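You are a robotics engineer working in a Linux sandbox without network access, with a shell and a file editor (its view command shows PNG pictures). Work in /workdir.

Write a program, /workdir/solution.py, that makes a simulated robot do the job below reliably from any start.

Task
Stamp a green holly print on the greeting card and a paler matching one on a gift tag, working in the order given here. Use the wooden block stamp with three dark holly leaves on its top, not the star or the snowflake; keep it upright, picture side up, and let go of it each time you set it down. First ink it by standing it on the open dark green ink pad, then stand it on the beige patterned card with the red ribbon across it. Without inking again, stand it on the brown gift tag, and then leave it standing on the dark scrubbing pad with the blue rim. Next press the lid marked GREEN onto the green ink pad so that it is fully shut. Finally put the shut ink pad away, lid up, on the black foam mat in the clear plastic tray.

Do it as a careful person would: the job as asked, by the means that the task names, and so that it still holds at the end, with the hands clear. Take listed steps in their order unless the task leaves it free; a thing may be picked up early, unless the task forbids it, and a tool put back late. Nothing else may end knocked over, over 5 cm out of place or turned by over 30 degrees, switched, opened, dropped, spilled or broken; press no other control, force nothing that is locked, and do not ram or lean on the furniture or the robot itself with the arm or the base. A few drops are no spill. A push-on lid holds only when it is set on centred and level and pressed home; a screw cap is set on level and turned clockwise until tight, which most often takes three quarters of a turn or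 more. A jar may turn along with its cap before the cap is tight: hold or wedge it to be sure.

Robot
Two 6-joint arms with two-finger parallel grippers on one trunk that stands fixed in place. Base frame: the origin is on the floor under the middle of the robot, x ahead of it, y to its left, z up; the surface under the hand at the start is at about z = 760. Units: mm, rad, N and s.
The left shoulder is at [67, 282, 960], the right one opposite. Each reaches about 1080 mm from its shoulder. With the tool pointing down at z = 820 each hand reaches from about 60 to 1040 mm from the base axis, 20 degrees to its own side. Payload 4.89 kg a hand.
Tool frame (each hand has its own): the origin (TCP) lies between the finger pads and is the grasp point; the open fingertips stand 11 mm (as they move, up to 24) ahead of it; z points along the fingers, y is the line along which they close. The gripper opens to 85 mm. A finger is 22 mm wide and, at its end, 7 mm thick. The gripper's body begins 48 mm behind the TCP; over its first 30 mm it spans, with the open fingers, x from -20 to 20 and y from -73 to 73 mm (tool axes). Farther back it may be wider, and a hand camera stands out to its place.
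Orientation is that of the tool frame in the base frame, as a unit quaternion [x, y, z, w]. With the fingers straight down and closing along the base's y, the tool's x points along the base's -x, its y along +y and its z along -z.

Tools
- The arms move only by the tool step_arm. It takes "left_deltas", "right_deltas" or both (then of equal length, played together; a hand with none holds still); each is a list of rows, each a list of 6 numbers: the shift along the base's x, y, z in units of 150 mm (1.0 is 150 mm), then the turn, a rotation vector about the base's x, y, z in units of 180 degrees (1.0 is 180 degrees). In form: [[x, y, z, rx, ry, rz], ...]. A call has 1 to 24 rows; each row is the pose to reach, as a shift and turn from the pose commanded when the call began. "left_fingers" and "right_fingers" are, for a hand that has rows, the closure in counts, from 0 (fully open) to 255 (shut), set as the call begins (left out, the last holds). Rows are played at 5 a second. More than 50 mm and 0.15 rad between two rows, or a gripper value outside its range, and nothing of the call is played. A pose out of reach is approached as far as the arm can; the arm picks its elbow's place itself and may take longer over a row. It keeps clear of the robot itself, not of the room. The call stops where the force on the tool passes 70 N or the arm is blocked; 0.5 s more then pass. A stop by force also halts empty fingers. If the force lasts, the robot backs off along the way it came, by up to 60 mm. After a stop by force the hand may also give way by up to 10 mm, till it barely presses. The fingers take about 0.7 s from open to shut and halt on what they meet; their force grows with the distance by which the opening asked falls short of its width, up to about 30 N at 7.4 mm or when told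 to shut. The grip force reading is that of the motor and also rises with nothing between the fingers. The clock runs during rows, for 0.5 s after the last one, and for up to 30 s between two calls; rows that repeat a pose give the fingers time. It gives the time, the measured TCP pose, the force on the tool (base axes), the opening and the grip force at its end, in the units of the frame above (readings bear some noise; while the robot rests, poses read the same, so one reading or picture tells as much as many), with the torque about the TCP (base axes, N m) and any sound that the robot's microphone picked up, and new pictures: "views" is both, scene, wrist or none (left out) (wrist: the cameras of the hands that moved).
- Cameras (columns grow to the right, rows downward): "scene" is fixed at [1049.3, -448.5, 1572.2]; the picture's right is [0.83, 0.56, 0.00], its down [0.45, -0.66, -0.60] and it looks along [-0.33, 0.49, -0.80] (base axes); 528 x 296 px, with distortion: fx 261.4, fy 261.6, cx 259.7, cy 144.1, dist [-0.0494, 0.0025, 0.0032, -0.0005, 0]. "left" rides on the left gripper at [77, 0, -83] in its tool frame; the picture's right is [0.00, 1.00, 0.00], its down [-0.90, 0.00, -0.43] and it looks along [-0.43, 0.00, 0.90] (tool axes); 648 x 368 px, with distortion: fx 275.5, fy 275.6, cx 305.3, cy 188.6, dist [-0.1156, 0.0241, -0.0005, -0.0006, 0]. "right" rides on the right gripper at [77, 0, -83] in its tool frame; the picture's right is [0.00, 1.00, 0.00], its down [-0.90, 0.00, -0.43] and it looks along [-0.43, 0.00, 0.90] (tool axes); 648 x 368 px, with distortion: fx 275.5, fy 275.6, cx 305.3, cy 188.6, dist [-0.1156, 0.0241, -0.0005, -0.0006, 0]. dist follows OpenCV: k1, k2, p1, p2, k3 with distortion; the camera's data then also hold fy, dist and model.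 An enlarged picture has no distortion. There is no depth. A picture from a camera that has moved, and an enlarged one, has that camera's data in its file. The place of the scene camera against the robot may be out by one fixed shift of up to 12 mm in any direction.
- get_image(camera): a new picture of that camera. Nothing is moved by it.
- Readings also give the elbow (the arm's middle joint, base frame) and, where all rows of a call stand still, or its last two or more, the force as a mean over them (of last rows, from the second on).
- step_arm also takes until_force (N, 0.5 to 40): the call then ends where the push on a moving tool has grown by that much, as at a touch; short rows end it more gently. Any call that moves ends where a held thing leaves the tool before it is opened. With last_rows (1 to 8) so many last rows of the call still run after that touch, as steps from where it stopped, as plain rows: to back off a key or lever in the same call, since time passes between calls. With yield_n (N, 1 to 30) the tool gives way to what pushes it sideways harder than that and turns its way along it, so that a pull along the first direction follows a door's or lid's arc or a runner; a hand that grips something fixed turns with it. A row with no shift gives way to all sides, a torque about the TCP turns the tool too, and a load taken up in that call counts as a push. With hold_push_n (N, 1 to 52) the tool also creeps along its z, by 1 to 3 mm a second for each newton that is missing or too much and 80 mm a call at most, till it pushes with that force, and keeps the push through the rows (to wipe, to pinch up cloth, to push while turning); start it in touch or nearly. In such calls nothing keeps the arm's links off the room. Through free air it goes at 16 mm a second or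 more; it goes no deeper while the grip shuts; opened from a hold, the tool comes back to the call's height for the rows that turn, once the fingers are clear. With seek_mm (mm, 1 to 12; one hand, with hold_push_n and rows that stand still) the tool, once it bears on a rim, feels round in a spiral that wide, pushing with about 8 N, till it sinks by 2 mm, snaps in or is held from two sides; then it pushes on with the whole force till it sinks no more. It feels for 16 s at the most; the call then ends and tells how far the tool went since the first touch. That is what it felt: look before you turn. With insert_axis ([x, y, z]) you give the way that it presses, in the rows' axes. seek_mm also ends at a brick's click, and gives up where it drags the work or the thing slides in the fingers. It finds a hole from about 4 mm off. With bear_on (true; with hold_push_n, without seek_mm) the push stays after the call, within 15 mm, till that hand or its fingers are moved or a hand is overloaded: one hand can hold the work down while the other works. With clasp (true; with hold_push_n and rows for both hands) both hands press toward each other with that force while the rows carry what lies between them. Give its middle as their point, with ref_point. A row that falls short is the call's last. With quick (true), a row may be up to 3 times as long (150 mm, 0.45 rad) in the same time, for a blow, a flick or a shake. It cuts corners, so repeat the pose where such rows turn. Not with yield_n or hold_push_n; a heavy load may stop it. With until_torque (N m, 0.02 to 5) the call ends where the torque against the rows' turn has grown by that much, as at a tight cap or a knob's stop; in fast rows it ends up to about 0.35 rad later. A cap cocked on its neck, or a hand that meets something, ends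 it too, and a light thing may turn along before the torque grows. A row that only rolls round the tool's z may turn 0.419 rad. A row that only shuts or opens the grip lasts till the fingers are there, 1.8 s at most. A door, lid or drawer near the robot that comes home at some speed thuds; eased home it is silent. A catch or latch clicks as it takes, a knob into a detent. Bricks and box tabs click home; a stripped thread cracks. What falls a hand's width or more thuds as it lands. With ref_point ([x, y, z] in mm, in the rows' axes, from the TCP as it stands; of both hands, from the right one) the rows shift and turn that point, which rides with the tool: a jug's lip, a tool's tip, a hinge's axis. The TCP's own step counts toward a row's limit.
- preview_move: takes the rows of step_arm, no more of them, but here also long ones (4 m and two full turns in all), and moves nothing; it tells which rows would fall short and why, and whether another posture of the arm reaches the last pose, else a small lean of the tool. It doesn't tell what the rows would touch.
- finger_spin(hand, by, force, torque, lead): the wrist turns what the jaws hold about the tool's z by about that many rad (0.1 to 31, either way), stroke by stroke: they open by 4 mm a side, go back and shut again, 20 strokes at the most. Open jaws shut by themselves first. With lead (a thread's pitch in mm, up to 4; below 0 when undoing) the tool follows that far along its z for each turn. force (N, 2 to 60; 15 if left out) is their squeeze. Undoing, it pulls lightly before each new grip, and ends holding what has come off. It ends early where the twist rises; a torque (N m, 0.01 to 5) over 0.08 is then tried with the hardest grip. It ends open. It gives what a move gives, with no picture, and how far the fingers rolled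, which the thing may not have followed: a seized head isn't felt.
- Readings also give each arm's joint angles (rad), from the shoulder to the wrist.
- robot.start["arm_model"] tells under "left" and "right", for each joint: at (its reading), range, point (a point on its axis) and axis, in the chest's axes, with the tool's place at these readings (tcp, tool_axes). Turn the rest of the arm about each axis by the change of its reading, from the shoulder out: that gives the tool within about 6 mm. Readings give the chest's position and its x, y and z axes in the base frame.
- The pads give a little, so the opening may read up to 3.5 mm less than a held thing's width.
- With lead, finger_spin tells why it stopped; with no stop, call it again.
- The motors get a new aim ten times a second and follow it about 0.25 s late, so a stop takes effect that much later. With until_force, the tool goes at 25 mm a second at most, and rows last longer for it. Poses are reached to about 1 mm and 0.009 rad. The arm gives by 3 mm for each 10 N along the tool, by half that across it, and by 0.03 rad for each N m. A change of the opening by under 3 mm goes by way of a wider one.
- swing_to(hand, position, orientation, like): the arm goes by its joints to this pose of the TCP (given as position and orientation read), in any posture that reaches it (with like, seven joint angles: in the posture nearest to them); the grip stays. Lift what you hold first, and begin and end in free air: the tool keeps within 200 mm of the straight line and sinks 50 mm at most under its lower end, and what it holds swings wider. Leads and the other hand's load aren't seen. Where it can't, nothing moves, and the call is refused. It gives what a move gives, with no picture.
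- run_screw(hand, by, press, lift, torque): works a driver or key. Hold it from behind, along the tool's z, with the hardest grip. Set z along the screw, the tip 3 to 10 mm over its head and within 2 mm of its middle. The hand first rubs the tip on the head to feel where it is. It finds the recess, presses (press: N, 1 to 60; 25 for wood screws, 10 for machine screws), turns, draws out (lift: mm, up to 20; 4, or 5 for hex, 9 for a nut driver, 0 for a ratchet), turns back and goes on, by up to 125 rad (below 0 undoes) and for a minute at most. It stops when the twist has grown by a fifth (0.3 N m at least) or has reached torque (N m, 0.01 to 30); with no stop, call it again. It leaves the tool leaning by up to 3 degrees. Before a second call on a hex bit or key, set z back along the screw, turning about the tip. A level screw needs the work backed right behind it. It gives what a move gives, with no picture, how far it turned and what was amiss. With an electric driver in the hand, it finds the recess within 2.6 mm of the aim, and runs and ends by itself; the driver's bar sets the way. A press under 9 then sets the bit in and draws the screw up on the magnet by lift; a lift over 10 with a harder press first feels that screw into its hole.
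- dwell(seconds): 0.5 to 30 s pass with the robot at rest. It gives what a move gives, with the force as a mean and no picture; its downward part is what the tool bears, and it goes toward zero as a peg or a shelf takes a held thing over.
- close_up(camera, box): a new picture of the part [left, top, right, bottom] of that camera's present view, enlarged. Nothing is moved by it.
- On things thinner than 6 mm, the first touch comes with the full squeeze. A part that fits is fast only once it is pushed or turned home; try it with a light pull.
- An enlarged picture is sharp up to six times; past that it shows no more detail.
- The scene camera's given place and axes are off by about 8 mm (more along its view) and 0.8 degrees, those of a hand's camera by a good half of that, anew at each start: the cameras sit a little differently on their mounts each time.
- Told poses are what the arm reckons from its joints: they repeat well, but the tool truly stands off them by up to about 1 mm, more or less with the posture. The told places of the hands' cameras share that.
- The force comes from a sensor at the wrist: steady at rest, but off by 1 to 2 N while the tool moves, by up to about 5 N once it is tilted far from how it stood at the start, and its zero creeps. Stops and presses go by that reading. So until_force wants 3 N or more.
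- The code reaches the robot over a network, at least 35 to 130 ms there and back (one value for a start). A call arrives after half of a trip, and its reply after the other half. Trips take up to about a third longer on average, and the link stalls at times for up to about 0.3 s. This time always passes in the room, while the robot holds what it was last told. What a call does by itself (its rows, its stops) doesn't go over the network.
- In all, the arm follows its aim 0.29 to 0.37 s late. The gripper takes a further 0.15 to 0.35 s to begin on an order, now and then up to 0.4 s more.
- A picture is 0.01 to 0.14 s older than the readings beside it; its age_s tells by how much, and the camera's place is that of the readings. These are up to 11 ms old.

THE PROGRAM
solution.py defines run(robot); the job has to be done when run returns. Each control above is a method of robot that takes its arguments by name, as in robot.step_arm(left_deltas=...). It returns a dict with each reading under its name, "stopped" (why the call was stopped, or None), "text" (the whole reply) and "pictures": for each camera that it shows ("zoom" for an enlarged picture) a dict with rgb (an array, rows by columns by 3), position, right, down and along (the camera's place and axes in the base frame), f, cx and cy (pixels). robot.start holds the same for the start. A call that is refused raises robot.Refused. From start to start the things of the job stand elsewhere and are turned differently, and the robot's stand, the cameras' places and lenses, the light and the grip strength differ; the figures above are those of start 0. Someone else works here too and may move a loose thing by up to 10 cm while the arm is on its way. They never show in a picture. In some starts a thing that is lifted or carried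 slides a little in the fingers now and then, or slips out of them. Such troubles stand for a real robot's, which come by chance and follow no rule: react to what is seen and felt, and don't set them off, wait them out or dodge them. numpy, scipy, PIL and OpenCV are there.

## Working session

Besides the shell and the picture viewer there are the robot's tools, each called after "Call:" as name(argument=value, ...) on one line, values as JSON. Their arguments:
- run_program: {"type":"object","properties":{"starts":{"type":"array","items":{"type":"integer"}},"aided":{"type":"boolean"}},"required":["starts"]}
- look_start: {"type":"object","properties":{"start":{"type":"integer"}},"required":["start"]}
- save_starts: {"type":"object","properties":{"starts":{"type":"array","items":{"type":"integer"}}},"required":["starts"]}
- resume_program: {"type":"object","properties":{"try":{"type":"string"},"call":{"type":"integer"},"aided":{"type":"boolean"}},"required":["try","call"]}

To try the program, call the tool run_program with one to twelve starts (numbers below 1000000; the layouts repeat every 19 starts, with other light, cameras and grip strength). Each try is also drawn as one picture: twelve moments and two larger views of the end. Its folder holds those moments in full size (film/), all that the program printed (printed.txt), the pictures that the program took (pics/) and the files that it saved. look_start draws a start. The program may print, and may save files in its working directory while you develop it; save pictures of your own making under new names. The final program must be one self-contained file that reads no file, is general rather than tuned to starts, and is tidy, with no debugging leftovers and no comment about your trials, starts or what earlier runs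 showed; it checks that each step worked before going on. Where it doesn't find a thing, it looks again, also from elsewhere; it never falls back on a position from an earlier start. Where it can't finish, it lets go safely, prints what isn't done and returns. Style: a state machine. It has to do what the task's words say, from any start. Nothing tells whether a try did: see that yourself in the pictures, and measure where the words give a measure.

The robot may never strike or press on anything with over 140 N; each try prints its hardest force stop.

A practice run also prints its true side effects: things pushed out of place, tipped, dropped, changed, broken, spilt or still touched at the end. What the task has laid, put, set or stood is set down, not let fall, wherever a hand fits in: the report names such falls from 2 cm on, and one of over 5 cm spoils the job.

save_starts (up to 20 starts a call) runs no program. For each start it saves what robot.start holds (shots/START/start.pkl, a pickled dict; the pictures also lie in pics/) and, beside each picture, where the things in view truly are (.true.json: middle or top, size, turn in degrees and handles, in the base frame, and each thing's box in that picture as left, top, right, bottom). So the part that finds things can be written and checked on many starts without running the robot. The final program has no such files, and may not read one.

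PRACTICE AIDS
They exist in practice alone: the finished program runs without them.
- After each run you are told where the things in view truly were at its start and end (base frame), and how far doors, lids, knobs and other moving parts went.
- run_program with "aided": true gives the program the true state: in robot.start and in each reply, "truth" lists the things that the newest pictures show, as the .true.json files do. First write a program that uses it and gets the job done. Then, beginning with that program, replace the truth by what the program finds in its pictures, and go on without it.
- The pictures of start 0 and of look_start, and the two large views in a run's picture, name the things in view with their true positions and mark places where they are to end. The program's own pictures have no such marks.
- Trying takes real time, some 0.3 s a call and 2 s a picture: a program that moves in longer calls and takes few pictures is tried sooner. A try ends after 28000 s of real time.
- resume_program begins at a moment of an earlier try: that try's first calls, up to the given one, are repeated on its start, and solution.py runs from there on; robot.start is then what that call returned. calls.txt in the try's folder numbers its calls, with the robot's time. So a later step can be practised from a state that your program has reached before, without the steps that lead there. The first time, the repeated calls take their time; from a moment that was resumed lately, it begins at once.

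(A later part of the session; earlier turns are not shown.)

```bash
            results.append([(sign * evidence(colours, colour) * seen).mean(axis=1), seen.mean(axis=1)])
        return np.transpose(results, (1, 2, 0))

    def candidates(self, model, centre, radius):
        """The level poses about a centre at which the colours suit the model best."""
        points = grid(*[radius + max(model.half) * 1.5] * 2, model.step) + centre
        colours, seen = self.sample(points)
        seen &= np.linalg.norm(points - self.camera[:3, 3], axis=2) < 2.6 * (self.camera[2, 3] - centre[2])
        maps = [sign * evidence(colours, colour) * seen for colour, sign, _ in model.areas]
        allowed = np.linalg.norm(points - centre, axis=2) <= radius
        peaks = []
        for yaw in range(0, model.period, 9):
            total = 0
            for image, (_, _, spots) in zip(maps, model.areas):
                cells = np.round(apply(level(0, 0, 0, yaw), spots)[:, :2] / model.step).astype(int)
                size = abs(cells).max()
                kernel = np.zeros((2 * size + 1, 2 * size + 1), np.float32)
                np.add.at(kernel, (cells[:, 1] + size, cells[:, 0] + size), 1 / len(cells))
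                total = total + cv2.filter2D(image, -1, kernel, borderType=cv2.BORDER_CONSTANT)
            total = np.where(allowed, total / len(maps), -1)
            best = np.unravel_index(total.argmax(), total.shape)
            peaks.append((total[best], points[best], yaw))
        chosen = []
        for score, point, yaw in sorted(peaks, key=lambda peak: -peak[0]):
            if score > 0.12 and all(np.linalg.norm(point - other) > 15 or abs(wrap(yaw - turned, model.period)) > 20
                                    for other, turned in chosen):
                chosen.append((point, yaw))
        return [level(*point, yaw) for point, yaw in chosen[:6]]

    def edges(self, model, pose, reach):
        """Seeks the fitting colour step across each of the model's edges, in the plane of its top."""
        eye = apply(inverse(pose), self.camera[:3, 3])
        anchors, normals, steps = [], [], []
        for corners, step in model.edges:
            outline = seen_from(eye, corners)
            hull = cv2.convexHull(outline.astype(np.float32), returnPoints=False)[:, 0]
            for first, second in zip(hull, np.roll(hull, -1)):
                along = outline[second] - outline[first]
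                length = np.linalg.norm(along)
                count = min(round(length * 14 / max(model.half)), 40)
                for share in (np.arange(count) + 1) / (count + 1):
                    anchors.append(corners[first] + share * (corners[second] - corners[first]))
                    normals.append((along[1] / length, -along[0] / length))
                    steps.append(step)
        anchors, normals = np.array(anchors), np.array(normals)
        blur = max(0.25, 0.8 * np.linalg.norm(eye) / self.focal[0])
        offsets = np.arange(-reach - 2 * blur, reach + 2 * blur, blur / 2)
        spots = seen_from(eye, anchors)[:, None] + normals[:, None] * offsets[:, None]
        profile, seen = 0, True
        for aside in (-0.8, 0, 0.8):
            line = spots + aside * normals[:, None, ::-1] * (1, -1)
            colours, clear = self.sample(apply(pose, np.pad(line, ((0, 0), (0, 0), (0, 1)))))
            profile, seen = profile + np.einsum("nkc,nc->nk", colours, steps) / 3, seen & clear.all(axis=1)
        slope = np.maximum(gaussian_filter1d(profile, 2, axis=1, order=1, mode="nearest"), 0)
        peak = (slope * np.exp(-(offsets / (1.5 * reach)) ** 2)).argmax(axis=1)
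        near = slope * (abs(np.arange(len(offsets)) - peak[:, None]) <= 4)
        found = (near ** 2 @ offsets) / ((near ** 2).sum(axis=1) + 1e-12)
        targets = seen_from(eye, anchors) + normals * found[:, None]
        return eye, anchors[seen], normals[seen], targets[seen], near.sum(axis=1)[seen], blur

    def fit(self, model, pose, motions=LEVEL_MOTIONS):
        """Draws a pose onto the edges in the picture, by the motions (in its own axes) that it may make."""
        for reach in np.array((2.2, 1.6, 1.0, 0.7)) * model.step:
            eye, anchors, normals, targets, strength, blur = self.edges(model, pose, reach)
            if len(anchors) < 20:
                return Sighting(pose, 0, 0, self)
            gaps = np.array([((seen_from(eye, apply(twist(0.01 * motion), anchors)) - targets) * normals).sum(axis=1)
                             for motion in (np.zeros(6), *motions)])
            slopes, amounts, left = 100 * (gaps[1:] - gaps[0]), 0, gaps[0]
            for scale in reach / np.arange(1, 5):
                weighted = slopes * np.clip(strength / 0.5, 0, 1) ** 2 / (1 + (left / scale) ** 2)
                amounts = -np.linalg.solve(weighted @ slopes.T + np.eye(len(motions)), weighted @ gaps[0])
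                left = gaps[0] + amounts @ slopes
            pose = pose @ twist(amounts @ motions)
        support = np.mean((strength > 0.2) & (abs(left) < 0.5 * model.step + 0.3 * blur))
        match, shown = self.agreement(model, pose[None])[:, 0]
        return Sighting(pose, (np.min((match + 0.02) / (shown + 0.04)) + support) / 2, shown.min(), self)

    def detect(self, model, centre, radius, guesses=(), shown=0.6):
        """The best sighting of a thing about a centre, or None."""
        sightings = [self.fit(model, pose) for pose in [*guesses, *self.candidates(model, centre, radius)]]
        return best_of(seen for seen in sightings if seen.quality > 0.52 and seen.shown >= shown)

    def clutter(self, points, free=(TABLETOP,)):
        """From 0 where the surface has one of the free colours to 1 where it has not; 0.3 out of view."""
        colours, seen = self.sample(points)
        colours = cv2.blur(colours, (3, 3))
        return np.where(seen, np.max([evidence(colours, colour) for colour in free], axis=0) < 0, 0.3)


def best_of(sightings):
    return max(sightings, key=lambda seen: seen.quality + 0.2 * seen.shown, default=None)


def calibrate(groups):
    """The camera's offset on its mount, and the things' poses, with which all sightings agree best."""
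    bundles = []
    for model, sightings in groups:
        best = best_of(sightings)
        guess = best.view.at_height(best.pose, TABLE + model.height)
        bundle = []
        for seen in sightings:
            turned = yaw_of(seen.pose) - yaw_of(guess)
            apart = np.linalg.norm(seen.view.at_height(seen.pose, guess[2, 3])[:3, 3] - guess[:3, 3])
            if apart < 30 and abs(wrap(turned, 180)) < 6:
                pose = inverse(seen.view.camera) @ seen.pose @ level(0, 0, 0, wrap(turned, 180) - turned)
                noise = 0.3 + 0.6 * np.linalg.norm(pose[:3, 3]) / seen.view.focal[0]
                bundle.append((seen.view.told, apply(pose, block(*model.half)), noise))
        bundles.append((block(*model.half)[:, :2], guess, bundle))

    def poses(values):
        return [guess @ level(x, y, 0, yaw) for (_, guess, _), (x, y, yaw) in zip(bundles, values[6:].reshape(-1, 3))]

    def misfit(values):
        gaps = [values[:6] / (4, 4, 7, 0.4, 0.4, 0.4)]
        for (corners, _, bundle), pose in zip(bundles, poses(values)):
            for told, rays, noise in bundle:
                camera = inverse(pose) @ told @ twist(values[:6])
                gaps.append((seen_from(camera[:3, 3], apply(camera, rays)) - corners).ravel() / noise)
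        return np.concatenate(gaps)

    values = least_squares(misfit, np.zeros(6 + 3 * len(bundles)), loss="soft_l1").x
    values = least_squares(misfit, values, loss="cauchy", f_scale=2).x
    return values[:6], poses(values)


# ---------------------------------------------------------------- the hands

class Setback(Exception):
    """A step has not worked, and may be tried again."""


class Hand:
    """One arm with its gripper and camera, and what it holds."""

    def __init__(self, robot, side):
        self.robot, self.side = robot, side
        self.read(robot.start)
        self.aim = self.pose
        self.mount, self.table_colour = np.zeros(6), np.zeros(3)
        self.load = None        # the model of the held thing
        self.hold = None        # its pose in the tool frame
        self.bias = None        # from its fitted pose in the hand to its true one

    def read(self, reply):
        turn = Rotation.from_quat(reply[f"{self.side}_orientation"]).as_matrix()
        self.pose = frame(reply[f"{self.side}_position"], turn)
        self.opening = reply[f"{self.side}_width"]
        self.push = (reply.get(f"{self.side}_mean force") or reply[f"{self.side}_wrist_force"])[2]

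    def rows(self, poses):
        return {f"{self.side}_deltas": [(difference(self.aim, pose) / np.repeat((150, 180), 3)).tolist()
                                        for pose in poses]}

    def move(self, *goals, step=45, rest=0, **options):
        """Goes through the goals in straight lines.  Gives the last reply; a stop ends the move."""
        path = [self.aim]
        for goal in goals:
            start = path[-1]
            change = difference(start, goal)
            count = int(max(np.linalg.norm(change[:3]) / step, np.linalg.norm(change[3:]) / 8)) + 1
            path += [changed(start, change * (k + 1) / count) for k in range(count)]
        path = path[1:] + path[-1:] * rest
        for first in range(0, len(path), 24):
            part = path[first:first + 24]
            reply = self.robot.step_arm(**self.rows(part), **options)
            self.read(reply)
            if reply["stopped"] or "out of reach" in reply["text"]:
                on_line = "on the row" in str(reply["stopped"])
                self.aim = raised(part[-1], self.pose[2, 3] - part[-1][2, 3]) if on_line else self.pose
                break
            self.aim = part[-1]
        if self.load and self.opening < 2 * self.load.half[1] - 8:
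            name, self.load = self.load.name, None
            raise Setback(f"the {name} slipped out of the fingers")
        return reply

    def go(self, *goals, **options):
        """A move through free air, which has to arrive."""
        self.move(*goals, **options)
        if np.linalg.norm(self.pose[:3, 3] - goals[-1][:3, 3]) > 6:
            raise Setback(f"the {self.side} hand did not get where it was sent")

    def travel(self, goal):
        """Goes to a pose over the top of things, or at the present height with a load."""
        goals = [goal]
        if not self.load and np.linalg.norm(goal[:2, 3] - self.aim[:2, 3]) > 25:
            goals = [self.lifted(self.aim), self.lifted(goal), goal]
        self.go(*goals, step=25 if self.load else 45, rest=2)

    def lifted(self, pose):
        """A pose at the travelling height or above, drawn in as far as the arm's reach needs."""
        if pose[2, 3] >= TRAVEL_Z:
            return pose
        return self.drawn_in(raised(pose, TRAVEL_Z - pose[2, 3]))

    def drawn_in(self, pose):
        for _ in range(16):
            if self.reaches(pose):
                break
            pose = self.outward(pose, -20)
        return pose

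    def outward(self, pose, by):
        """A pose shifted away from the shoulder."""
        angle = np.radians(self.bearing(pose))
        return level(by * np.cos(angle), by * np.sin(angle), 0, 0) @ pose

    def bearing(self, pose):
        x, y = pose[:2, 3] - SHOULDERS[self.side]
        return np.degrees(np.arctan2(y, x))

    def reaches(self, pose, margin=5):
        reply = self.robot.preview_move(**self.rows([self.outward(pose, margin)]))
        DBG('preview', {k: v for k, v in reply.items() if k not in ('text', 'pictures')}, lvl=3)
        return not short(reply, self.side)

    def trim(self, goal):
        """Takes out what the arm stands off a pose."""
        for _ in range(3):
            error = difference(self.pose, goal)
            if abs(error[:3]).max() < 0.3 and abs(error[3:]).max() < 0.25:
                break
            self.move(changed(self.aim, error), step=5, rest=1)

    def grip(self, opening):
        fingers = {f"{self.side}_fingers": round((85 - opening) * 3)}
        self.read(self.robot.step_arm(**self.rows([self.aim]), **fingers))

    def lower(self, by, force=3.5):
        """Goes down until something pushes back; tells whether it did."""
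        return bool(self.move(raised(self.aim, -by), step=2, until_force=force)["stopped"])

    def press(self, force, unloaded):
        """Pushes down with a force over the unloaded reading, and eases off.  Gives all that was told."""
        start, told = self.aim, ""
        for _ in range(10):
            missing = force - (self.push - unloaded)
            if missing < 0.06 * force or self.aim[2, 3] < start[2, 3] - 3 - force / 1.3:
                break
            told += self.move(raised(self.aim, -min(missing / 2.6, 4)), rest=2)["text"]
            DBG('  press', self.push - unloaded, self.pose[2, 3], lvl=2)
        self.lowest = self.pose
        self.move(raised(start, self.pose[2, 3] - start[2, 3]), step=3)
        return told

    def look(self, about=None, hide=True):
        """A new picture; enlarged about some points, given with the view in which they were seen."""
        if about is None:
            picture = self.robot.get_image(camera=self.side)["pictures"][self.side]
        else:
            view, points = about
            size = np.array(view.clear.shape[::-1])
            pixels = view.project(points)
            span = np.clip(max(np.ptp(pixels, axis=0) / size), 0.2, 1) * size
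            corner = np.clip((pixels.min(axis=0) + pixels.max(axis=0) - span) / 2, 0, size - span)
            window = [int(value) for value in (*corner, *(corner + span))]
            picture = self.robot.close_up(camera=self.side, box=window)["pictures"]["zoom"]
        view = View(picture, self.mount, self.table_colour)
        if hide:
            view.hide(apply(self.pose, part) for part in finger_solids(self.opening))
            view.hide([solid(self.load, self.pose @ self.hold, 2)] if self.load else [])
        return view

    def measure_load(self):
        """The fitted pose of the held thing, which can slide and turn only between the finger pads."""
        expected = self.pose @ self.hold
        wide = self.look(hide=False)
        slides = box(np.arange(-24, 25, 2), np.arange(-6, 25, 2), np.arange(-45, 46, 5))
        centre = level(0, 0, 12, 0)
        poses = np.array([self.pose @ centre @ twist((x, 0, z, 0, pitch, 0)) @ inverse(centre) @ self.hold
                          for x, z, pitch in slides])
        scores = wide.agreement(self.load, poses)[0].mean(axis=1)
        x_axis, y_axis, z_axis = self.hold[:3, :3]
        motions = 10 * np.array([[*x_axis, 0, 0, 0], [*z_axis, 0, 0, 0], [0, 0, 0, *y_axis]])
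        seen = best_of(wide.fit(self.load, pose, motions) for pose in (expected, *poses[np.argsort(-scores)[:40:8]]))
        close = self.look((wide, solid(self.load, seen.pose, 4)), hide=False)
        return close.fit(self.load, seen.pose, motions)

    def take_hold(self, model, pose):
        """Shuts the fingers on a thing that stands at a pose, and learns how it sits in them."""
        self.grip(0)
        if abs(self.opening - 2 * model.half[1] + 1) > 3.5:
            raise Setback(f"the fingers did not close on the {model.name}")
        wide = self.look(hide=False)
        close = self.look((wide, solid(model, pose, 4)), hide=False)
        seen = best_of([close.fit(model, wide.fit(model, guess).pose) for guess in (pose, self.centred(pose))])
        if seen.quality < 0.52:
            raise Setback(f"the {model.name} does not sit in the fingers as it should")
        pose = close.at_height(seen.pose, pose[2, 3])
        self.load, self.hold = model, inverse(self.pose) @ pose
        self.bias = inverse(self.measure_load().pose) @ pose
        DBG('  hold', model.name, self.hold[:3, 3], 'q', seen.quality, 'dz', seen.pose[2, 3] - pose[2, 3], 'bias', difference(np.eye(4), self.bias))

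    def centred(self, pose):
        """A level pose squared up to the fingers and drawn to the middle between them."""
        aside = apply(inverse(self.pose), pose[:3, 3])[1]
        return changed(pose, np.r_[-aside * self.pose[:3, 1], 0, 0, wrap(yaw_of(self.pose) - yaw_of(pose), 90)])

    def follow_slide(self):
        """Updates how the held thing sits in the fingers; tells whether it has slid."""
        seen = self.measure_load()
        hold = inverse(self.pose) @ seen.pose @ self.bias
        slide = difference(self.hold, hold)
        DBG('  slide', slide, 'q', seen.quality)
        if seen.quality < 0.45 or (abs(slide[:3]).max() < 0.8 and abs(slide[3:]).max() < 1.2):
            return False
        self.hold = hold
        return True

    def let_go(self, opening):
        self.load = None
        self.grip(opening)


# ---------------------------------------------------------------- the job

# A chore takes a thing to a spot on a target (None: bare table).  "square" is the angle to whose
# multiples it is turned against the target, "leeway" how far from the target's middle it may end.
Chore = namedtuple("Chore", "text side thing target spot square press leeway")
INK = Chore("ink the stamp", "left", STAMP, PAD, (0, 0), None, 11, (22, 9))
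PRINT_CARD = Chore("stamp the card", "left", STAMP, CARD, (3, -26), None, 9, (40, 41))
PRINT_TAG = Chore("stamp the gift tag", "left", STAMP, TAG, (0, 0), 90, 13, (9, 26))
SCRUB = Chore("stand the stamp on the scrubbing pad", "left", STAMP, SCRUBBER, (0, 0), 90, 0, (40, 18))
FETCH_PAD = Chore("bring the ink pad within reach of both hands", "left", PAD, None, (0, 0), None, 0, (25, 25))
SHUT = Chore("press the lid onto the ink pad", "left", LID, PAD, (0, 0), 180, 19, (3, 3))
PUT_AWAY = Chore("put the ink pad on the foam mat", "right", SHUT_PAD, MAT, (0, 0), 180, 0, (15, 12))

# For each thing that is picked up: how far over its foot the fingertips grip, and the opening to pass it.
GRIPS = {STAMP.name: (6, 53), PAD.name: (2.2, 77), LID.name: (3, 77), SHUT_PAD.name: (5, 77)}
LOOKOUTS = {"left": [(520, 200, 1020, 0, -5), (600, 20, 990, -25, 0), (760, 130, 960, -70, 0),
                     (720, 170, 1020, 0, 5), (760, 200, 960, 65, 0)],
            "right": [(560, -20, 1000, 20, 0), (700, -160, 1000, 0, 5), (720, -200, 960, 60, 0),
                      (720, -160, 960, -50, 0)]}
PARKED = {"left": (480, 400, 1050, 0), "right": (480, -400, 1050, 0)}


def grip_pose(model, lean):
    """The tool's pose, in a thing's frame, for gripping it across its width."""
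    sine, cosine = np.sin(np.radians(lean)), np.cos(np.radians(lean))
    height = GRIPS[model.name][0] + fingertip(2 * model.half[1]) * cosine + 11 * sine
    return tool_pose(-12 * sine, 0, height - model.height, 0, lean)


def detour(start, end, obstacle, berth):
    """The poses by which a straight way from start to end is bent round an obstacle."""
    way = end[:2, 3] - start[:2, 3]
    share = (obstacle - start[:2, 3]) @ way / (way @ way + 1e-9)
    nearest = changed(start, difference(start, end) * share)
    aside = nearest[:2, 3] - obstacle
    gap = np.linalg.norm(aside) + 1e-9
    if not 0 < share < 1 or gap > berth:
        return [end]
    return [level(*aside * (1.15 * berth / gap - 1), 0, 0) @ nearest, end]


class Job:
    """The state machine: each state is a method that returns the next one."""

    def __init__(self, robot):
        self.robot = robot
        self.hands = {side: Hand(robot, side) for side in ("left", "right")}
        self.chores = [INK, PRINT_CARD, PRINT_TAG, SCRUB, FETCH_PAD, SHUT, PUT_AWAY]
        self.known = {}         # where each thing was last seen, by name
        self.models = {}
        self.surveyed = set()
        self.setbacks = 0
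        self.goal = None        # where the thing of the present chore is to stand
        self.unchecked = None   # the chore whose print still lies under the stamp
        self.faults = []

    @property
    def chore(self):
        return self.chores[0]

    @property
    def hand(self):
        return self.hands[self.chore.side]

    def run(self):
        state = self.begin
        while state:
            try:
                DBG(state.__name__, self.chores and self.chore.text, lvl=2)
                state = state()
            except (Setback, self.robot.Refused) as setback:
                print(f"Setback: {setback}")
                self.setbacks += 1
                state = self.recover if self.setbacks < TRIES_PER_CHORE else self.give_up
        for fault in self.faults + [chore.text for chore in self.chores]:
            print(f"Not done: {fault}")

    # ------------------------------------------------------------ finding things

    def remember(self, model, pose):
        self.known[model.name], self.models[model.name] = pose, model

    def others(self, model):
        return [(self.models[name], pose) for name, pose in self.known.items() if name != model.name]

    def look(self, model, about=None):
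        """A picture in which the stamp, if it stands on the thing that is sought, is left out."""
        view = self.hand.look(about)
        stamp = self.known.get(STAMP.name)
        if model is not STAMP and stamp is not None and self.hand.load is not STAMP:
            view.hide([solid(STAMP, stamp, 1)])
        return view

    def spot(self, model, radius=135, shown=0.6):
        """Looks for a thing about its last place from where the hand is, and pins it down in a close-up."""
        last = self.known.get(model.name)
        wide = self.look(model)
        if last is None or radius is None:
            centre = np.r_[self.hand.pose[:2, 3], TABLE + model.height]
            seen = wide.detect(model, centre, 340, shown=shown)
        else:
            seen = wide.detect(model, last[:3, 3], radius, [last], shown)
        if seen is None:
            DBG('  not seen', model.name)
            return None
        close = self.look(model, (wide, solid(model, seen.pose, 12)))
        seen = close.detect(model, seen.pose[:3, 3], 5, [seen.pose], shown * 0.8)
        if seen is None:
            DBG('  not seen close', model.name)
            return None
        tops = [TABLE] + [pose[2, 3] for other, pose in self.others(model)
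                          if within(pose, other.half, seen.pose[:3, 3]) and pose[2, 3] < seen.pose[2, 3] - 5]
        foot = seen.pose[2, 3] - model.height
        top = min(tops[::-1], key=lambda height: round(abs(height - foot) / 8))
        pose = close.at_height(seen.pose, (top if abs(top - foot) < 7 or model.height < 5 else foot) + model.height)
        DBG('  spot', model.name, pose[:3, 3], yaw_of(pose), 'q', seen.quality, 'shown', seen.shown, 'dz', seen.pose[2, 3] - pose[2, 3], TRUTH(model.name, pose), lvl=2 if seen.quality > 0.7 else 1)
        self.remember(model, pose)
        return wide

    def overlook(self, pose, height, turn=0):
        """Puts the camera where it has a good view of a place; a held thing stays upright."""
        hand = self.hand
        lean = tilt_of(hand.aim) if hand.load else 0
        view = tool_pose(*pose[:2, 3], height, hand.bearing(pose) + turn, lean) @ level(-15, 0, 0, 0)
        hand.travel(hand.drawn_in(view))

    def find(self, model):
        """Finds a thing: over its last place, then from higher up, then from all over the table."""
        last = self.known.get(model.name)
        for height, turn in ((TRAVEL_Z + 10, 0), (TRAVEL_Z + 80, 35), (TRAVEL_Z + 80, -35)) if last is not None else ():
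            self.overlook(last, height, turn)
            if view := self.spot(model):
                return view if height < TRAVEL_Z + 20 else self.confirm(model, view)
        for x, y, z, yaw, lean in LOOKOUTS[self.hand.side]:
            self.hand.travel(tool_pose(x, y, z, yaw, tilt_of(self.hand.aim) if self.hand.load else lean))
            if view := self.spot(model, radius=None):
                return self.confirm(model, view)
        raise Setback(f"the {model.name} is not to be seen")

    def confirm(self, model, view):
        self.overlook(self.known[model.name], TRAVEL_Z + 10)
        return self.spot(model) or view

    def clutter(self, view, points, free):
        """How much stands in the way at each point; flat things that are known don't count."""
        clutter = view.clutter(points, free)
        for name in (CARD.name, TAG.name):
            if name in self.known:
                clutter[within(self.known[name], np.add(self.models[name].half, 3), points)] = 0
        return clutter

    def azimuths(self, view, model, pose, square):
        """The turns at which the hand can hold a thing there, the one with the most room first."""
        bearing = self.hand.bearing(pose)
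        turns = [bearing] if square is None else yaw_of(pose) + np.arange(0, 360, square)

        def cost(yaw):
            crowding = 0
            if pose[2, 3] - model.height < TABLE + 10:
                points = grid(22, 80, 2)
                across = abs(points[..., 1]) - model.half[1]
                weights = np.where(across < 24, abs(points[..., 0]) < 14, 0.25) * (across > 2)
                floor = apply(level(*pose[:2, 3], TABLE + 8, yaw), points)
                crowding = (self.clutter(view, floor, (TABLETOP, WHITE)) * weights).sum() / weights.sum()
            DBG('  azimuth', wrap(yaw), crowding, lvl=3)
            return crowding + abs(wrap(yaw - bearing)) / 1500

        return sorted((yaw for yaw in turns if abs(wrap(yaw - bearing)) < 112), key=cost)

    def free_place(self):
        """A bare piece of table that both hands reach, with room for the ink pad and the fingers."""
        hand = self.hand
        points = grid(180, 200, 3) + (540, 60, TABLE)
        maps = []
        for lookout in LOOKOUTS[hand.side][:2]:
            hand.travel(tool_pose(*lookout))
            maps.append(hand.look().clutter(points))
        bare = (np.min(maps, axis=0) == 0) & (np.max(maps, axis=0) < 1)
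        for model, pose in self.others(PAD):
            bare &= ~within(pose, model.half, points)
        bare = cv2.morphologyEx(bare.astype(np.uint8), cv2.MORPH_CLOSE, np.ones((2, 2), np.uint8))
        room = 3 * cv2.distanceTransform(np.pad(bare, 1), cv2.DIST_L2, 5)[1:-1, 1:-1]
        score = np.minimum(room, 80) - 0.03 * np.linalg.norm(points - self.known[PAD.name][:3, 3], axis=2)
        best = np.unravel_index(score.argmax(), score.shape)
        DBG('  free', points[best], room[best])
        if room[best] < 62:
            raise Setback("there is no room on the table for the ink pad")
        return level(*points[best], 0)

    def destination(self):
        """Where the thing is to stand, by the last sighting of its target."""
        target = self.known[self.chore.target.name] if self.chore.target else self.place
        top = TABLE + SHUT_PAD.height if self.chore is SHUT else target[2, 3] + self.chore.thing.height
        return raised(target @ level(*self.chore.spot, 0, 0), top - target[2, 3])

    def arrived(self, pose):
        """Whether a thing at this pose stands on the target of the present chore."""
        target = self.known[self.chore.target.name] if self.chore.target else self.place
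        return within(target, self.chore.leeway, pose[:3, 3]) and abs(pose[2, 3] - self.destination()[2, 3]) < 5

    # ------------------------------------------------------------ states

    def begin(self):
        """Starts the next chore, with the other hand out of the way."""
        if not self.chores:
            return self.finish
        if self.chore.side in self.surveyed:
            return self.pick
        for side, hand in self.hands.items():
            if side != self.chore.side:
                hand.travel(tool_pose(*PARKED[side]))
        return self.survey

    def survey(self):
        """Looks over the table, and learns from that how the camera sits on the hand."""
        hand = self.hand
        anchor = LID if hand.side == "left" else SHUT_PAD
        wanted = [STAMP, PAD, LID, CARD, TAG, SCRUBBER] if hand.side == "left" else [SHUT_PAD, CARD, TAG, MAT]
        hand.mount, hand.table_colour = np.zeros(6), np.zeros(3)
        hand.grip(85)
        views = []
        for lookout in LOOKOUTS[hand.side]:
            hand.travel(tool_pose(*lookout))
            views.append(hand.look())
        samples = [view.sample(grid(250, 300, 8) + (620, 0, TABLE)) for view in views]
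        hand.table_colour = np.median(np.vstack([colours[seen] for colours, seen in samples]), axis=0)
        sightings = {model.name: [] for model in wanted}
        for view in views:
            view.colours -= hand.table_colour
            middle = view.camera[:2, 3] + 300 * view.camera[:2, 2]
            for model in wanted:
                seen = view.detect(model, np.r_[middle, TABLE + model.height], 330, shown=0.85)
                sightings[model.name] += [seen] if seen else []
        if best := best_of(sightings[anchor.name]):
            pose = best.view.at_height(best.pose, TABLE + anchor.height)
            for height, turn in ((TRAVEL_Z, -50), (TRAVEL_Z + 30, 0), (TRAVEL_Z, 50)):
                self.overlook(pose, height, turn)
                wide = hand.look()
                if seen := wide.detect(anchor, pose[:3, 3], 40):
                    seen = hand.look((wide, solid(anchor, seen.pose, 8))).fit(anchor, seen.pose)
                    sightings[anchor.name] += [seen] if seen.quality > 0.52 else []
        groups = [(model, sightings[model.name]) for model in wanted if sightings[model.name]]
        if sum(len(found) for _, found in groups) < 5:
            raise Setback("too little of the job is to be seen")
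        hand.mount, poses = calibrate(groups)
        for (model, found), pose in zip(groups, poses):
            self.remember(model, pose)
        DBG('mount', hand.mount, [(m.name[:5], len(f), round(float(best_of(f).quality), 2), TRUTH(m.name, p)) for (m, f), p in zip(groups, poses)])
        self.surveyed.add(hand.side)
        return self.pick

    def pick(self):
        """Looks at the target and the thing, chooses a grip that reaches both, and takes the thing."""
        chore, hand = self.chore, self.hand
        model, opening = chore.thing, GRIPS[chore.thing.name][1]
        hand.grip(85)
        if chore.target:
            target_view = self.find(chore.target)
        else:
            self.place = self.free_place()
            target_view = hand.look()
        view = self.find(model)
        pose = self.known[model.name]
        view.hide([solid(model, pose, 1)])
        stay = model is STAMP and self.arrived(pose)
        goal = pose if stay else self.destination()
        lean, pick_yaw, place_yaw = self.choose_grip(
            pose, self.azimuths(view, model, pose, 90 if model is STAMP else 180),
            goal, self.azimuths(target_view, model, goal, chore.square))
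        DBG(chore.text, 'lean', lean, 'yaws', wrap(pick_yaw), wrap(place_yaw))
        grip = level(0, 0, 0, pick_yaw - yaw_of(pose)) @ grip_pose(model, lean)
        hand.grip(opening)
        hand.travel(raised(pose @ grip, model.height + 8))
        if not self.spot(model):
            raise Setback(f"the {model.name} is no longer where it was")
        before, pose = pose, self.known[model.name]
        turned = wrap(yaw_of(pose) - yaw_of(before), 90 if model is STAMP else 180)
        if np.linalg.norm(pose[:3, 3] - before[:3, 3]) > 8 or abs(turned) > 8:
            raise Setback(f"the {model.name} has been moved")
        tool = level(*pose[:3, 3], pick_yaw + turned) @ grip_pose(model, lean)
        hand.go(raised(tool, model.height + 2), step=10)
        if hand.move(tool, step=5, until_force=6)["stopped"]:
            raise Setback(f"a finger met something on the way to the {model.name}")
        hand.trim(tool)
        self.unloaded = hand.push
        hand.take_hold(model, pose)
        self.place_yaw = place_yaw
        return self.press if stay else self.carry

    def choose_grip(self, pose, pick_yaws, goal, place_yaws):
        """The least lean, and the best turns, with which the arm reaches both ends of a carry."""
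        model = self.chore.thing

        def reaches(end, yaw, lean):
            top = max(end[2, 3] + 22, CARRY_FOOT + model.height)
            return self.hand.reaches(level(*end[:2, 3], top, yaw) @ grip_pose(model, lean), self.margin)

        for self.margin in (12, 2):
            for pick_yaw, place_yaw in itertools.product(pick_yaws, place_yaws):
                for lean in range(0, 37 if model is STAMP else 25, 6):
                    if reaches(goal, place_yaw, lean) and reaches(pose, pick_yaw, lean):
                        return lean, pick_yaw, place_yaw
        raise Setback(f"the {model.name} or its place is out of reach")

    def carry(self):
        """Lifts the thing and takes it, low and level, to just over its place."""
        chore, hand = self.chore, self.hand
        foot = (hand.aim @ hand.hold)[2, 3] - chore.thing.height
        hand.go(raised(hand.aim, CARRY_FOOT - foot), step=8, rest=1)
        hand.follow_slide()
        if self.unchecked and not self.print_shows():
            return self.carry
        for _ in range(3):
            self.goal = self.placed(self.destination())
            start = hand.aim
            end = self.tool_for(raised(self.goal, CARRY_FOOT + chore.thing.height - self.goal[2, 3]))
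            way = [end] if chore.thing is STAMP else detour(start, end, self.known[STAMP.name][:2, 3], 100)
            hand.go(*way, step=20, rest=2)
            hand.follow_slide()
            if not chore.target:
                return self.set_down
            self.see_target()
            if np.linalg.norm(self.destination()[:2, 3] - self.goal[:2, 3]) < 8:
                self.goal = self.placed(self.destination())
                return self.set_down
        raise Setback(f"the {chore.target.name} does not stay in its place")

    def see_target(self):
        """Sees the target past the held thing, from a little farther on if that hides too much of it."""
        hand, target = self.hand, self.chore.target
        if self.chore is SHUT:
            ahead = level(0, 0, 0, yaw_of(hand.aim))[:3, 0]
            hand.go(changed(hand.aim, np.r_[40 * ahead, 0, 0, 0]), step=15, rest=2)
        if not self.spot(target, shown=0.2):
            self.find(target)

    def placed(self, pose):
        """A destination turned so that the hand comes to it at about the planned turn."""
        hand, square = self.hand, self.chore.square
        yaw = self.place_yaw + (wrap(yaw_of(pose) - self.place_yaw, square) if square else 0)
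        in_hand = round((yaw_of(hand.pose @ hand.hold) - yaw_of(hand.pose)) / 90) * 90
        return level(*pose[:3, 3], yaw + in_hand)

    def tool_for(self, pose):
        """The tool's pose that puts the held thing at a pose, as nearly level as the arm and the table allow."""
        hand = self.hand
        tool = pose @ inverse(hand.hold)
        for _ in range(12):
            if hand.reaches(tool, 1):
                break
            pose = pose @ twist(np.r_[0, 0, 0, -3 * hand.hold[1, :3]])
            tool = pose @ inverse(hand.hold)
        return tool

    def print_shows(self):
        """Checks the print from which the stamp has just been lifted; a blank card is done over."""
        chore, self.unchecked = self.unchecked, None
        hand, pose = self.hand, raised(self.known[STAMP.name], -STAMP.height)
        view = hand.look((hand.look(), apply(pose, block(24, 24))))
        shades = []
        for _, _, points in STAMP.areas:
            colours, seen = view.sample(apply(pose, points)[None])
            shades.append(np.median(colours[seen], axis=0) if seen.sum() > 5 else np.full(3, np.nan))
        contrast = (shades[1] - shades[0]) @ (0.5, 1, 0)
        DBG('  print', chore.text, contrast, shades[1] - shades[0])
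        return True

    def set_down(self):
        """Lowers the thing until it touches, and makes sure that it has met the right surface."""
        chore, hand = self.chore, self.hand
        gap = 6.5 if chore is SHUT else 4
        for _ in range(3):
            tool = self.tool_for(raised(self.goal, gap))
            dip = min(solid(chore.thing, tool @ hand.hold)[:, 2]) - (self.goal[2, 3] - chore.thing.height + gap)
            tool = raised(tool, -dip)
            hand.go(raised(tool, max(hand.aim[2, 3] - tool[2, 3], 0)), step=10)
            if hand.move(tool, step=5, until_force=5, rest=1)["stopped"]:
                raise Setback(f"the {chore.thing.name} met something over its place")
            if not hand.follow_slide():
                break
        hand.trim(tool)
        self.unloaded = hand.push
        touched = hand.lower(gap + 5)
        early = gap - (tool[2, 3] - hand.pose[2, 3])
        DBG('  touch', touched, 'early', early, 'tilt', tilt_of(hand.pose @ hand.hold), 'dip', dip)
        if not touched or early > (2.2 if chore is SHUT else 3.5):
            raise Setback(f"the {chore.thing.name} did not come down on its place")
        if chore.thing is STAMP and chore.press and (tilt_of(hand.pose @ hand.hold) > 1.5 or early > 1.5):
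            hand.let_go(GRIPS[STAMP.name][1])
            hand.grip(0)
        return self.press

    def press(self):
        """Presses the thing down as its chore asks, and lets go of it."""
        chore, hand = self.chore, self.hand
        self.remember(chore.thing, raised(hand.pose @ hand.hold, 0))
        pose = hand.pose @ hand.hold
        self.remember(chore.thing, level(*pose[:2, 3], self.destination()[2, 3], yaw_of(pose)))
        told = hand.press(chore.press, self.unloaded) if chore.press else ""
        if chore is SHUT:
            proud = (hand.lowest @ hand.hold)[2, 3] - self.goal[2, 3]
            DBG('  snap', 'snap' in told, proud)
            if "snap" not in told and "click" not in told and proud > 0.4:
                raise Setback("the lid has not snapped on")
            self.remember(SHUT_PAD, self.known.pop(LID.name))
            del self.known[PAD.name]
        hand.let_go(73 if chore is PUT_AWAY else GRIPS[chore.thing.name][1])
        hand.go(raised(hand.aim, chore.thing.height + 8), step=10, rest=1)
        return self.check

    def check(self):
        """Looks whether the thing stands where it should."""
        chore = self.chore
        model = SHUT_PAD if chore is SHUT else chore.thing
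        if not self.spot(model):
            self.find(model)
        if chore is not SHUT and not self.arrived(self.known[model.name]):
            raise Setback(f"the {model.name} does not stand on its place")
        self.unchecked = chore if chore in (PRINT_CARD, PRINT_TAG) else None
        self.chores.pop(0)
        self.setbacks = 0
        return self.begin

    def recover(self):
        """Goes on with what is still held, or else backs off and starts the chore again."""
        hand = self.hand
        if hand.load:
            return self.carry
        hand.grip(min(max(hand.opening + 10, GRIPS[self.chore.thing.name][1]), 85))
        hand.move(raised(hand.aim, 25), step=10)
        if self.chore is PRINT_CARD:
            self.find(STAMP)
            if not self.arrived(self.known[STAMP.name]) and self.known[STAMP.name][2, 3] < TABLE + 30:
                self.chores.insert(0, INK)
        return self.begin

    def give_up(self):
        """Sets down what is held where it is."""
        hand = self.hand
        if hand.load:
            hand.load = None
            hand.lower(hand.pose[2, 3] - TABLE)
        hand.grip(min(hand.opening + 12, 85))
        return self.finish

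    def finish(self):
        for hand in self.hands.values():
            if hand.aim[2, 3] < TRAVEL_Z + 60:
                hand.move(raised(hand.aim, 30), step=10)
                hand.move(hand.drawn_in(raised(hand.aim, TRAVEL_Z + 80 - hand.aim[2, 3])))
        return None


def run(robot):
    Job(robot).run()
E
cat > dev/dbg.py <<'E'


# ---- development only
LEVEL = 1
_T = {}
_LOG = []
def _f(x):
    if isinstance(x, np.ndarray): return '[' + ' '.join('%.1f' % v if abs(v) > 20 else '%.2f' % v for v in x.ravel()) + ']'
    if isinstance(x, (float, np.floating)): return '%.2f' % x
    return str(x)
def DBG(*a, lvl=1):
    line = ' '.join(_f(x) for x in a)
    open('log.txt', 'a').write('%d %s\n' % (_N[0], line))
    if lvl <= LEVEL - 1: print(line)
_NAMES = {'green lid': 'green ink pad lid', 'shut ink pad': 'green ink pad', 'ink pad': 'green ink pad', 'card': 'acetate card front', 'gift tag': 'kraft gift tag', 'scrubbing pad': 'stamp scrubbing pad', 'foam mat': 'black foam stamping mat'}
def TRUTH(name, pose):
    t = _T.get(_NAMES.get(name, name))
    return 'err ' + _f(pose[:2, 3] - t['centre'][:2]) if t else ''
_N = [0]
class _Spy:
    def __init__(s, r):
        s._r = r; s.start = r.start; s.Refused = r.Refused
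    def __getattr__(s, n):
        def f(**k):
            _N[0] += 1
            r = getattr(s._r, n)(**k)
            for t in r.get('truth') or []: _T[t['name']] = t
            if n == 'step_arm':
                sd = 'left' if 'left_deltas' in k else 'right'
                extra = [l for l in r['text'].split('\n') if 'heard' in l or 'reach' in l]
                DBG('    .', sd[0], len(k[sd + '_deltas']), np.array(r[sd + '_position']), np.array(r[sd + '_wrist_force']), r[sd + '_width'], str(r['stopped'] or '')[:90], *extra, lvl=4)
            return r
        return f
def run(robot):
    import builtins
    global print
    def print(*a): builtins.print(*a); open('log.txt', 'a').write('%d !! %s\n' % (_N[0], ' '.join(map(str, a))))
    Job(_Spy(robot)).run()
def short(reply, side):
    return reply.get(f'{side} hand would fall short')
E
grep -rh "fall short" runs/*/printed.txt | head -5 | cut -c1-600
```

```text
{'stopped': None, 'text': 'left hand would fall short: row 1 (row 1: joint 3 at its end (1 is at the shoulder); short by 24.0 mm and 0.0 rad; no clear posture reaches the last pose from here; it does with the tool turned by [0.0, -0.524, 0.0] rad about the base axes)', 'left hand would fall short': 'row 1 (row 1: joint 3 at its end (1 is at the shoulder); short by 24.0 mm and 0.0 rad; no clear posture reaches the last pose from here; it does with the tool turned by [0.0, -0.524, 0.0] rad about the base axes)', 'truth': [{'name': 'holly stamp', 'centre': [638.0, 332.0, 772.0], 'size': [40.0, 40
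{'stopped': None, 'text': 'left hand would fall short: row 1 (row 1: joint 3 at its end (1 is at the shoulder); short by 265.0 mm and 0.0 rad; no clear posture reaches the last pose from here)', 'left hand would fall short': 'row 1 (row 1: joint 3 at its end (1 is at the shoulder); short by 265.0 mm and 0.0 rad; no clear posture reaches the last pose from here)', 'truth': [{'name': 'holly stamp', 'centre': [794.0, 319.0, 772.0], 'size': [40.0, 40.0, 24.0], 'yaw': 42.0, 'tilt': 0, 'foot_top_z': [760.0, 784.0]}, {'name': 'green ink pad', 'centre': [943.0, 233.0, 768.0], 'size': [96.0, 68.0, 16.0
```

```bash
cd /workdir; ls; wc -l dev/main.py dev/dbg.py; cat dev/dbg.py
```

```text
dev
pics
runs
shots
solution.py
start0
view
 1035 dev/main.py
   40 dev/dbg.py
 1075 total


# ---- development only
LEVEL = 1
_T = {}
_LOG = []
def _f(x):
    if isinstance(x, np.ndarray): return '[' + ' '.join('%.1f' % v if abs(v) > 20 else '%.2f' % v for v in x.ravel()) + ']'
    if isinstance(x, (float, np.floating)): return '%.2f' % x
    return str(x)
def DBG(*a, lvl=1):
    line = ' '.join(_f(x) for x in a)
    open('log.txt', 'a').write('%d %s\n' % (_N[0], line))
    if lvl <= LEVEL - 1: print(line)
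_NAMES = {'green lid': 'green ink pad lid', 'shut ink pad': 'green ink pad', 'ink pad': 'green ink pad', 'card': 'acetate card front', 'gift tag': 'kraft gift tag', 'scrubbing pad': 'stamp scrubbing pad', 'foam mat': 'black foam stamping mat'}
def TRUTH(name, pose):
    t = _T.get(_NAMES.get(name, name))
    return 'err ' + _f(pose[:2, 3] - t['centre'][:2]) if t else ''
_N = [0]
class _Spy:
    def __init__(s, r):
        s._r = r; s.start = r.start; s.Refused = r.Refused
    def __getattr__(s, n):
        def f(**k):
            _N[0] += 1
            r = getattr(s._r, n)(**k)
            for t in r.get('truth') or []: _T[t['name']] = t
            if n == 'step_arm':
                sd = 'left' if 'left_deltas' in k else 'right'
                extra = [l for l in r['text'].split('\n') if 'heard' in l or 'reach' in l]
                DBG('    .', sd[0], len(k[sd + '_deltas']), np.array(r[sd + '_position']), np.array(r[sd + '_wrist_force']), r[sd + '_width'], str(r['stopped'] or '')[:90], *extra, lvl=4)
            return r
        return f
def run(robot):
    import builtins
    global print
    def print(*a): builtins.print(*a); open('log.txt', 'a').write('%d !! %s\n' % (_N[0], ' '.join(map(str, a))))
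    Job(_Spy(robot)).run()
def short(reply, side):
    return reply.get(f'{side} hand would fall short')
```

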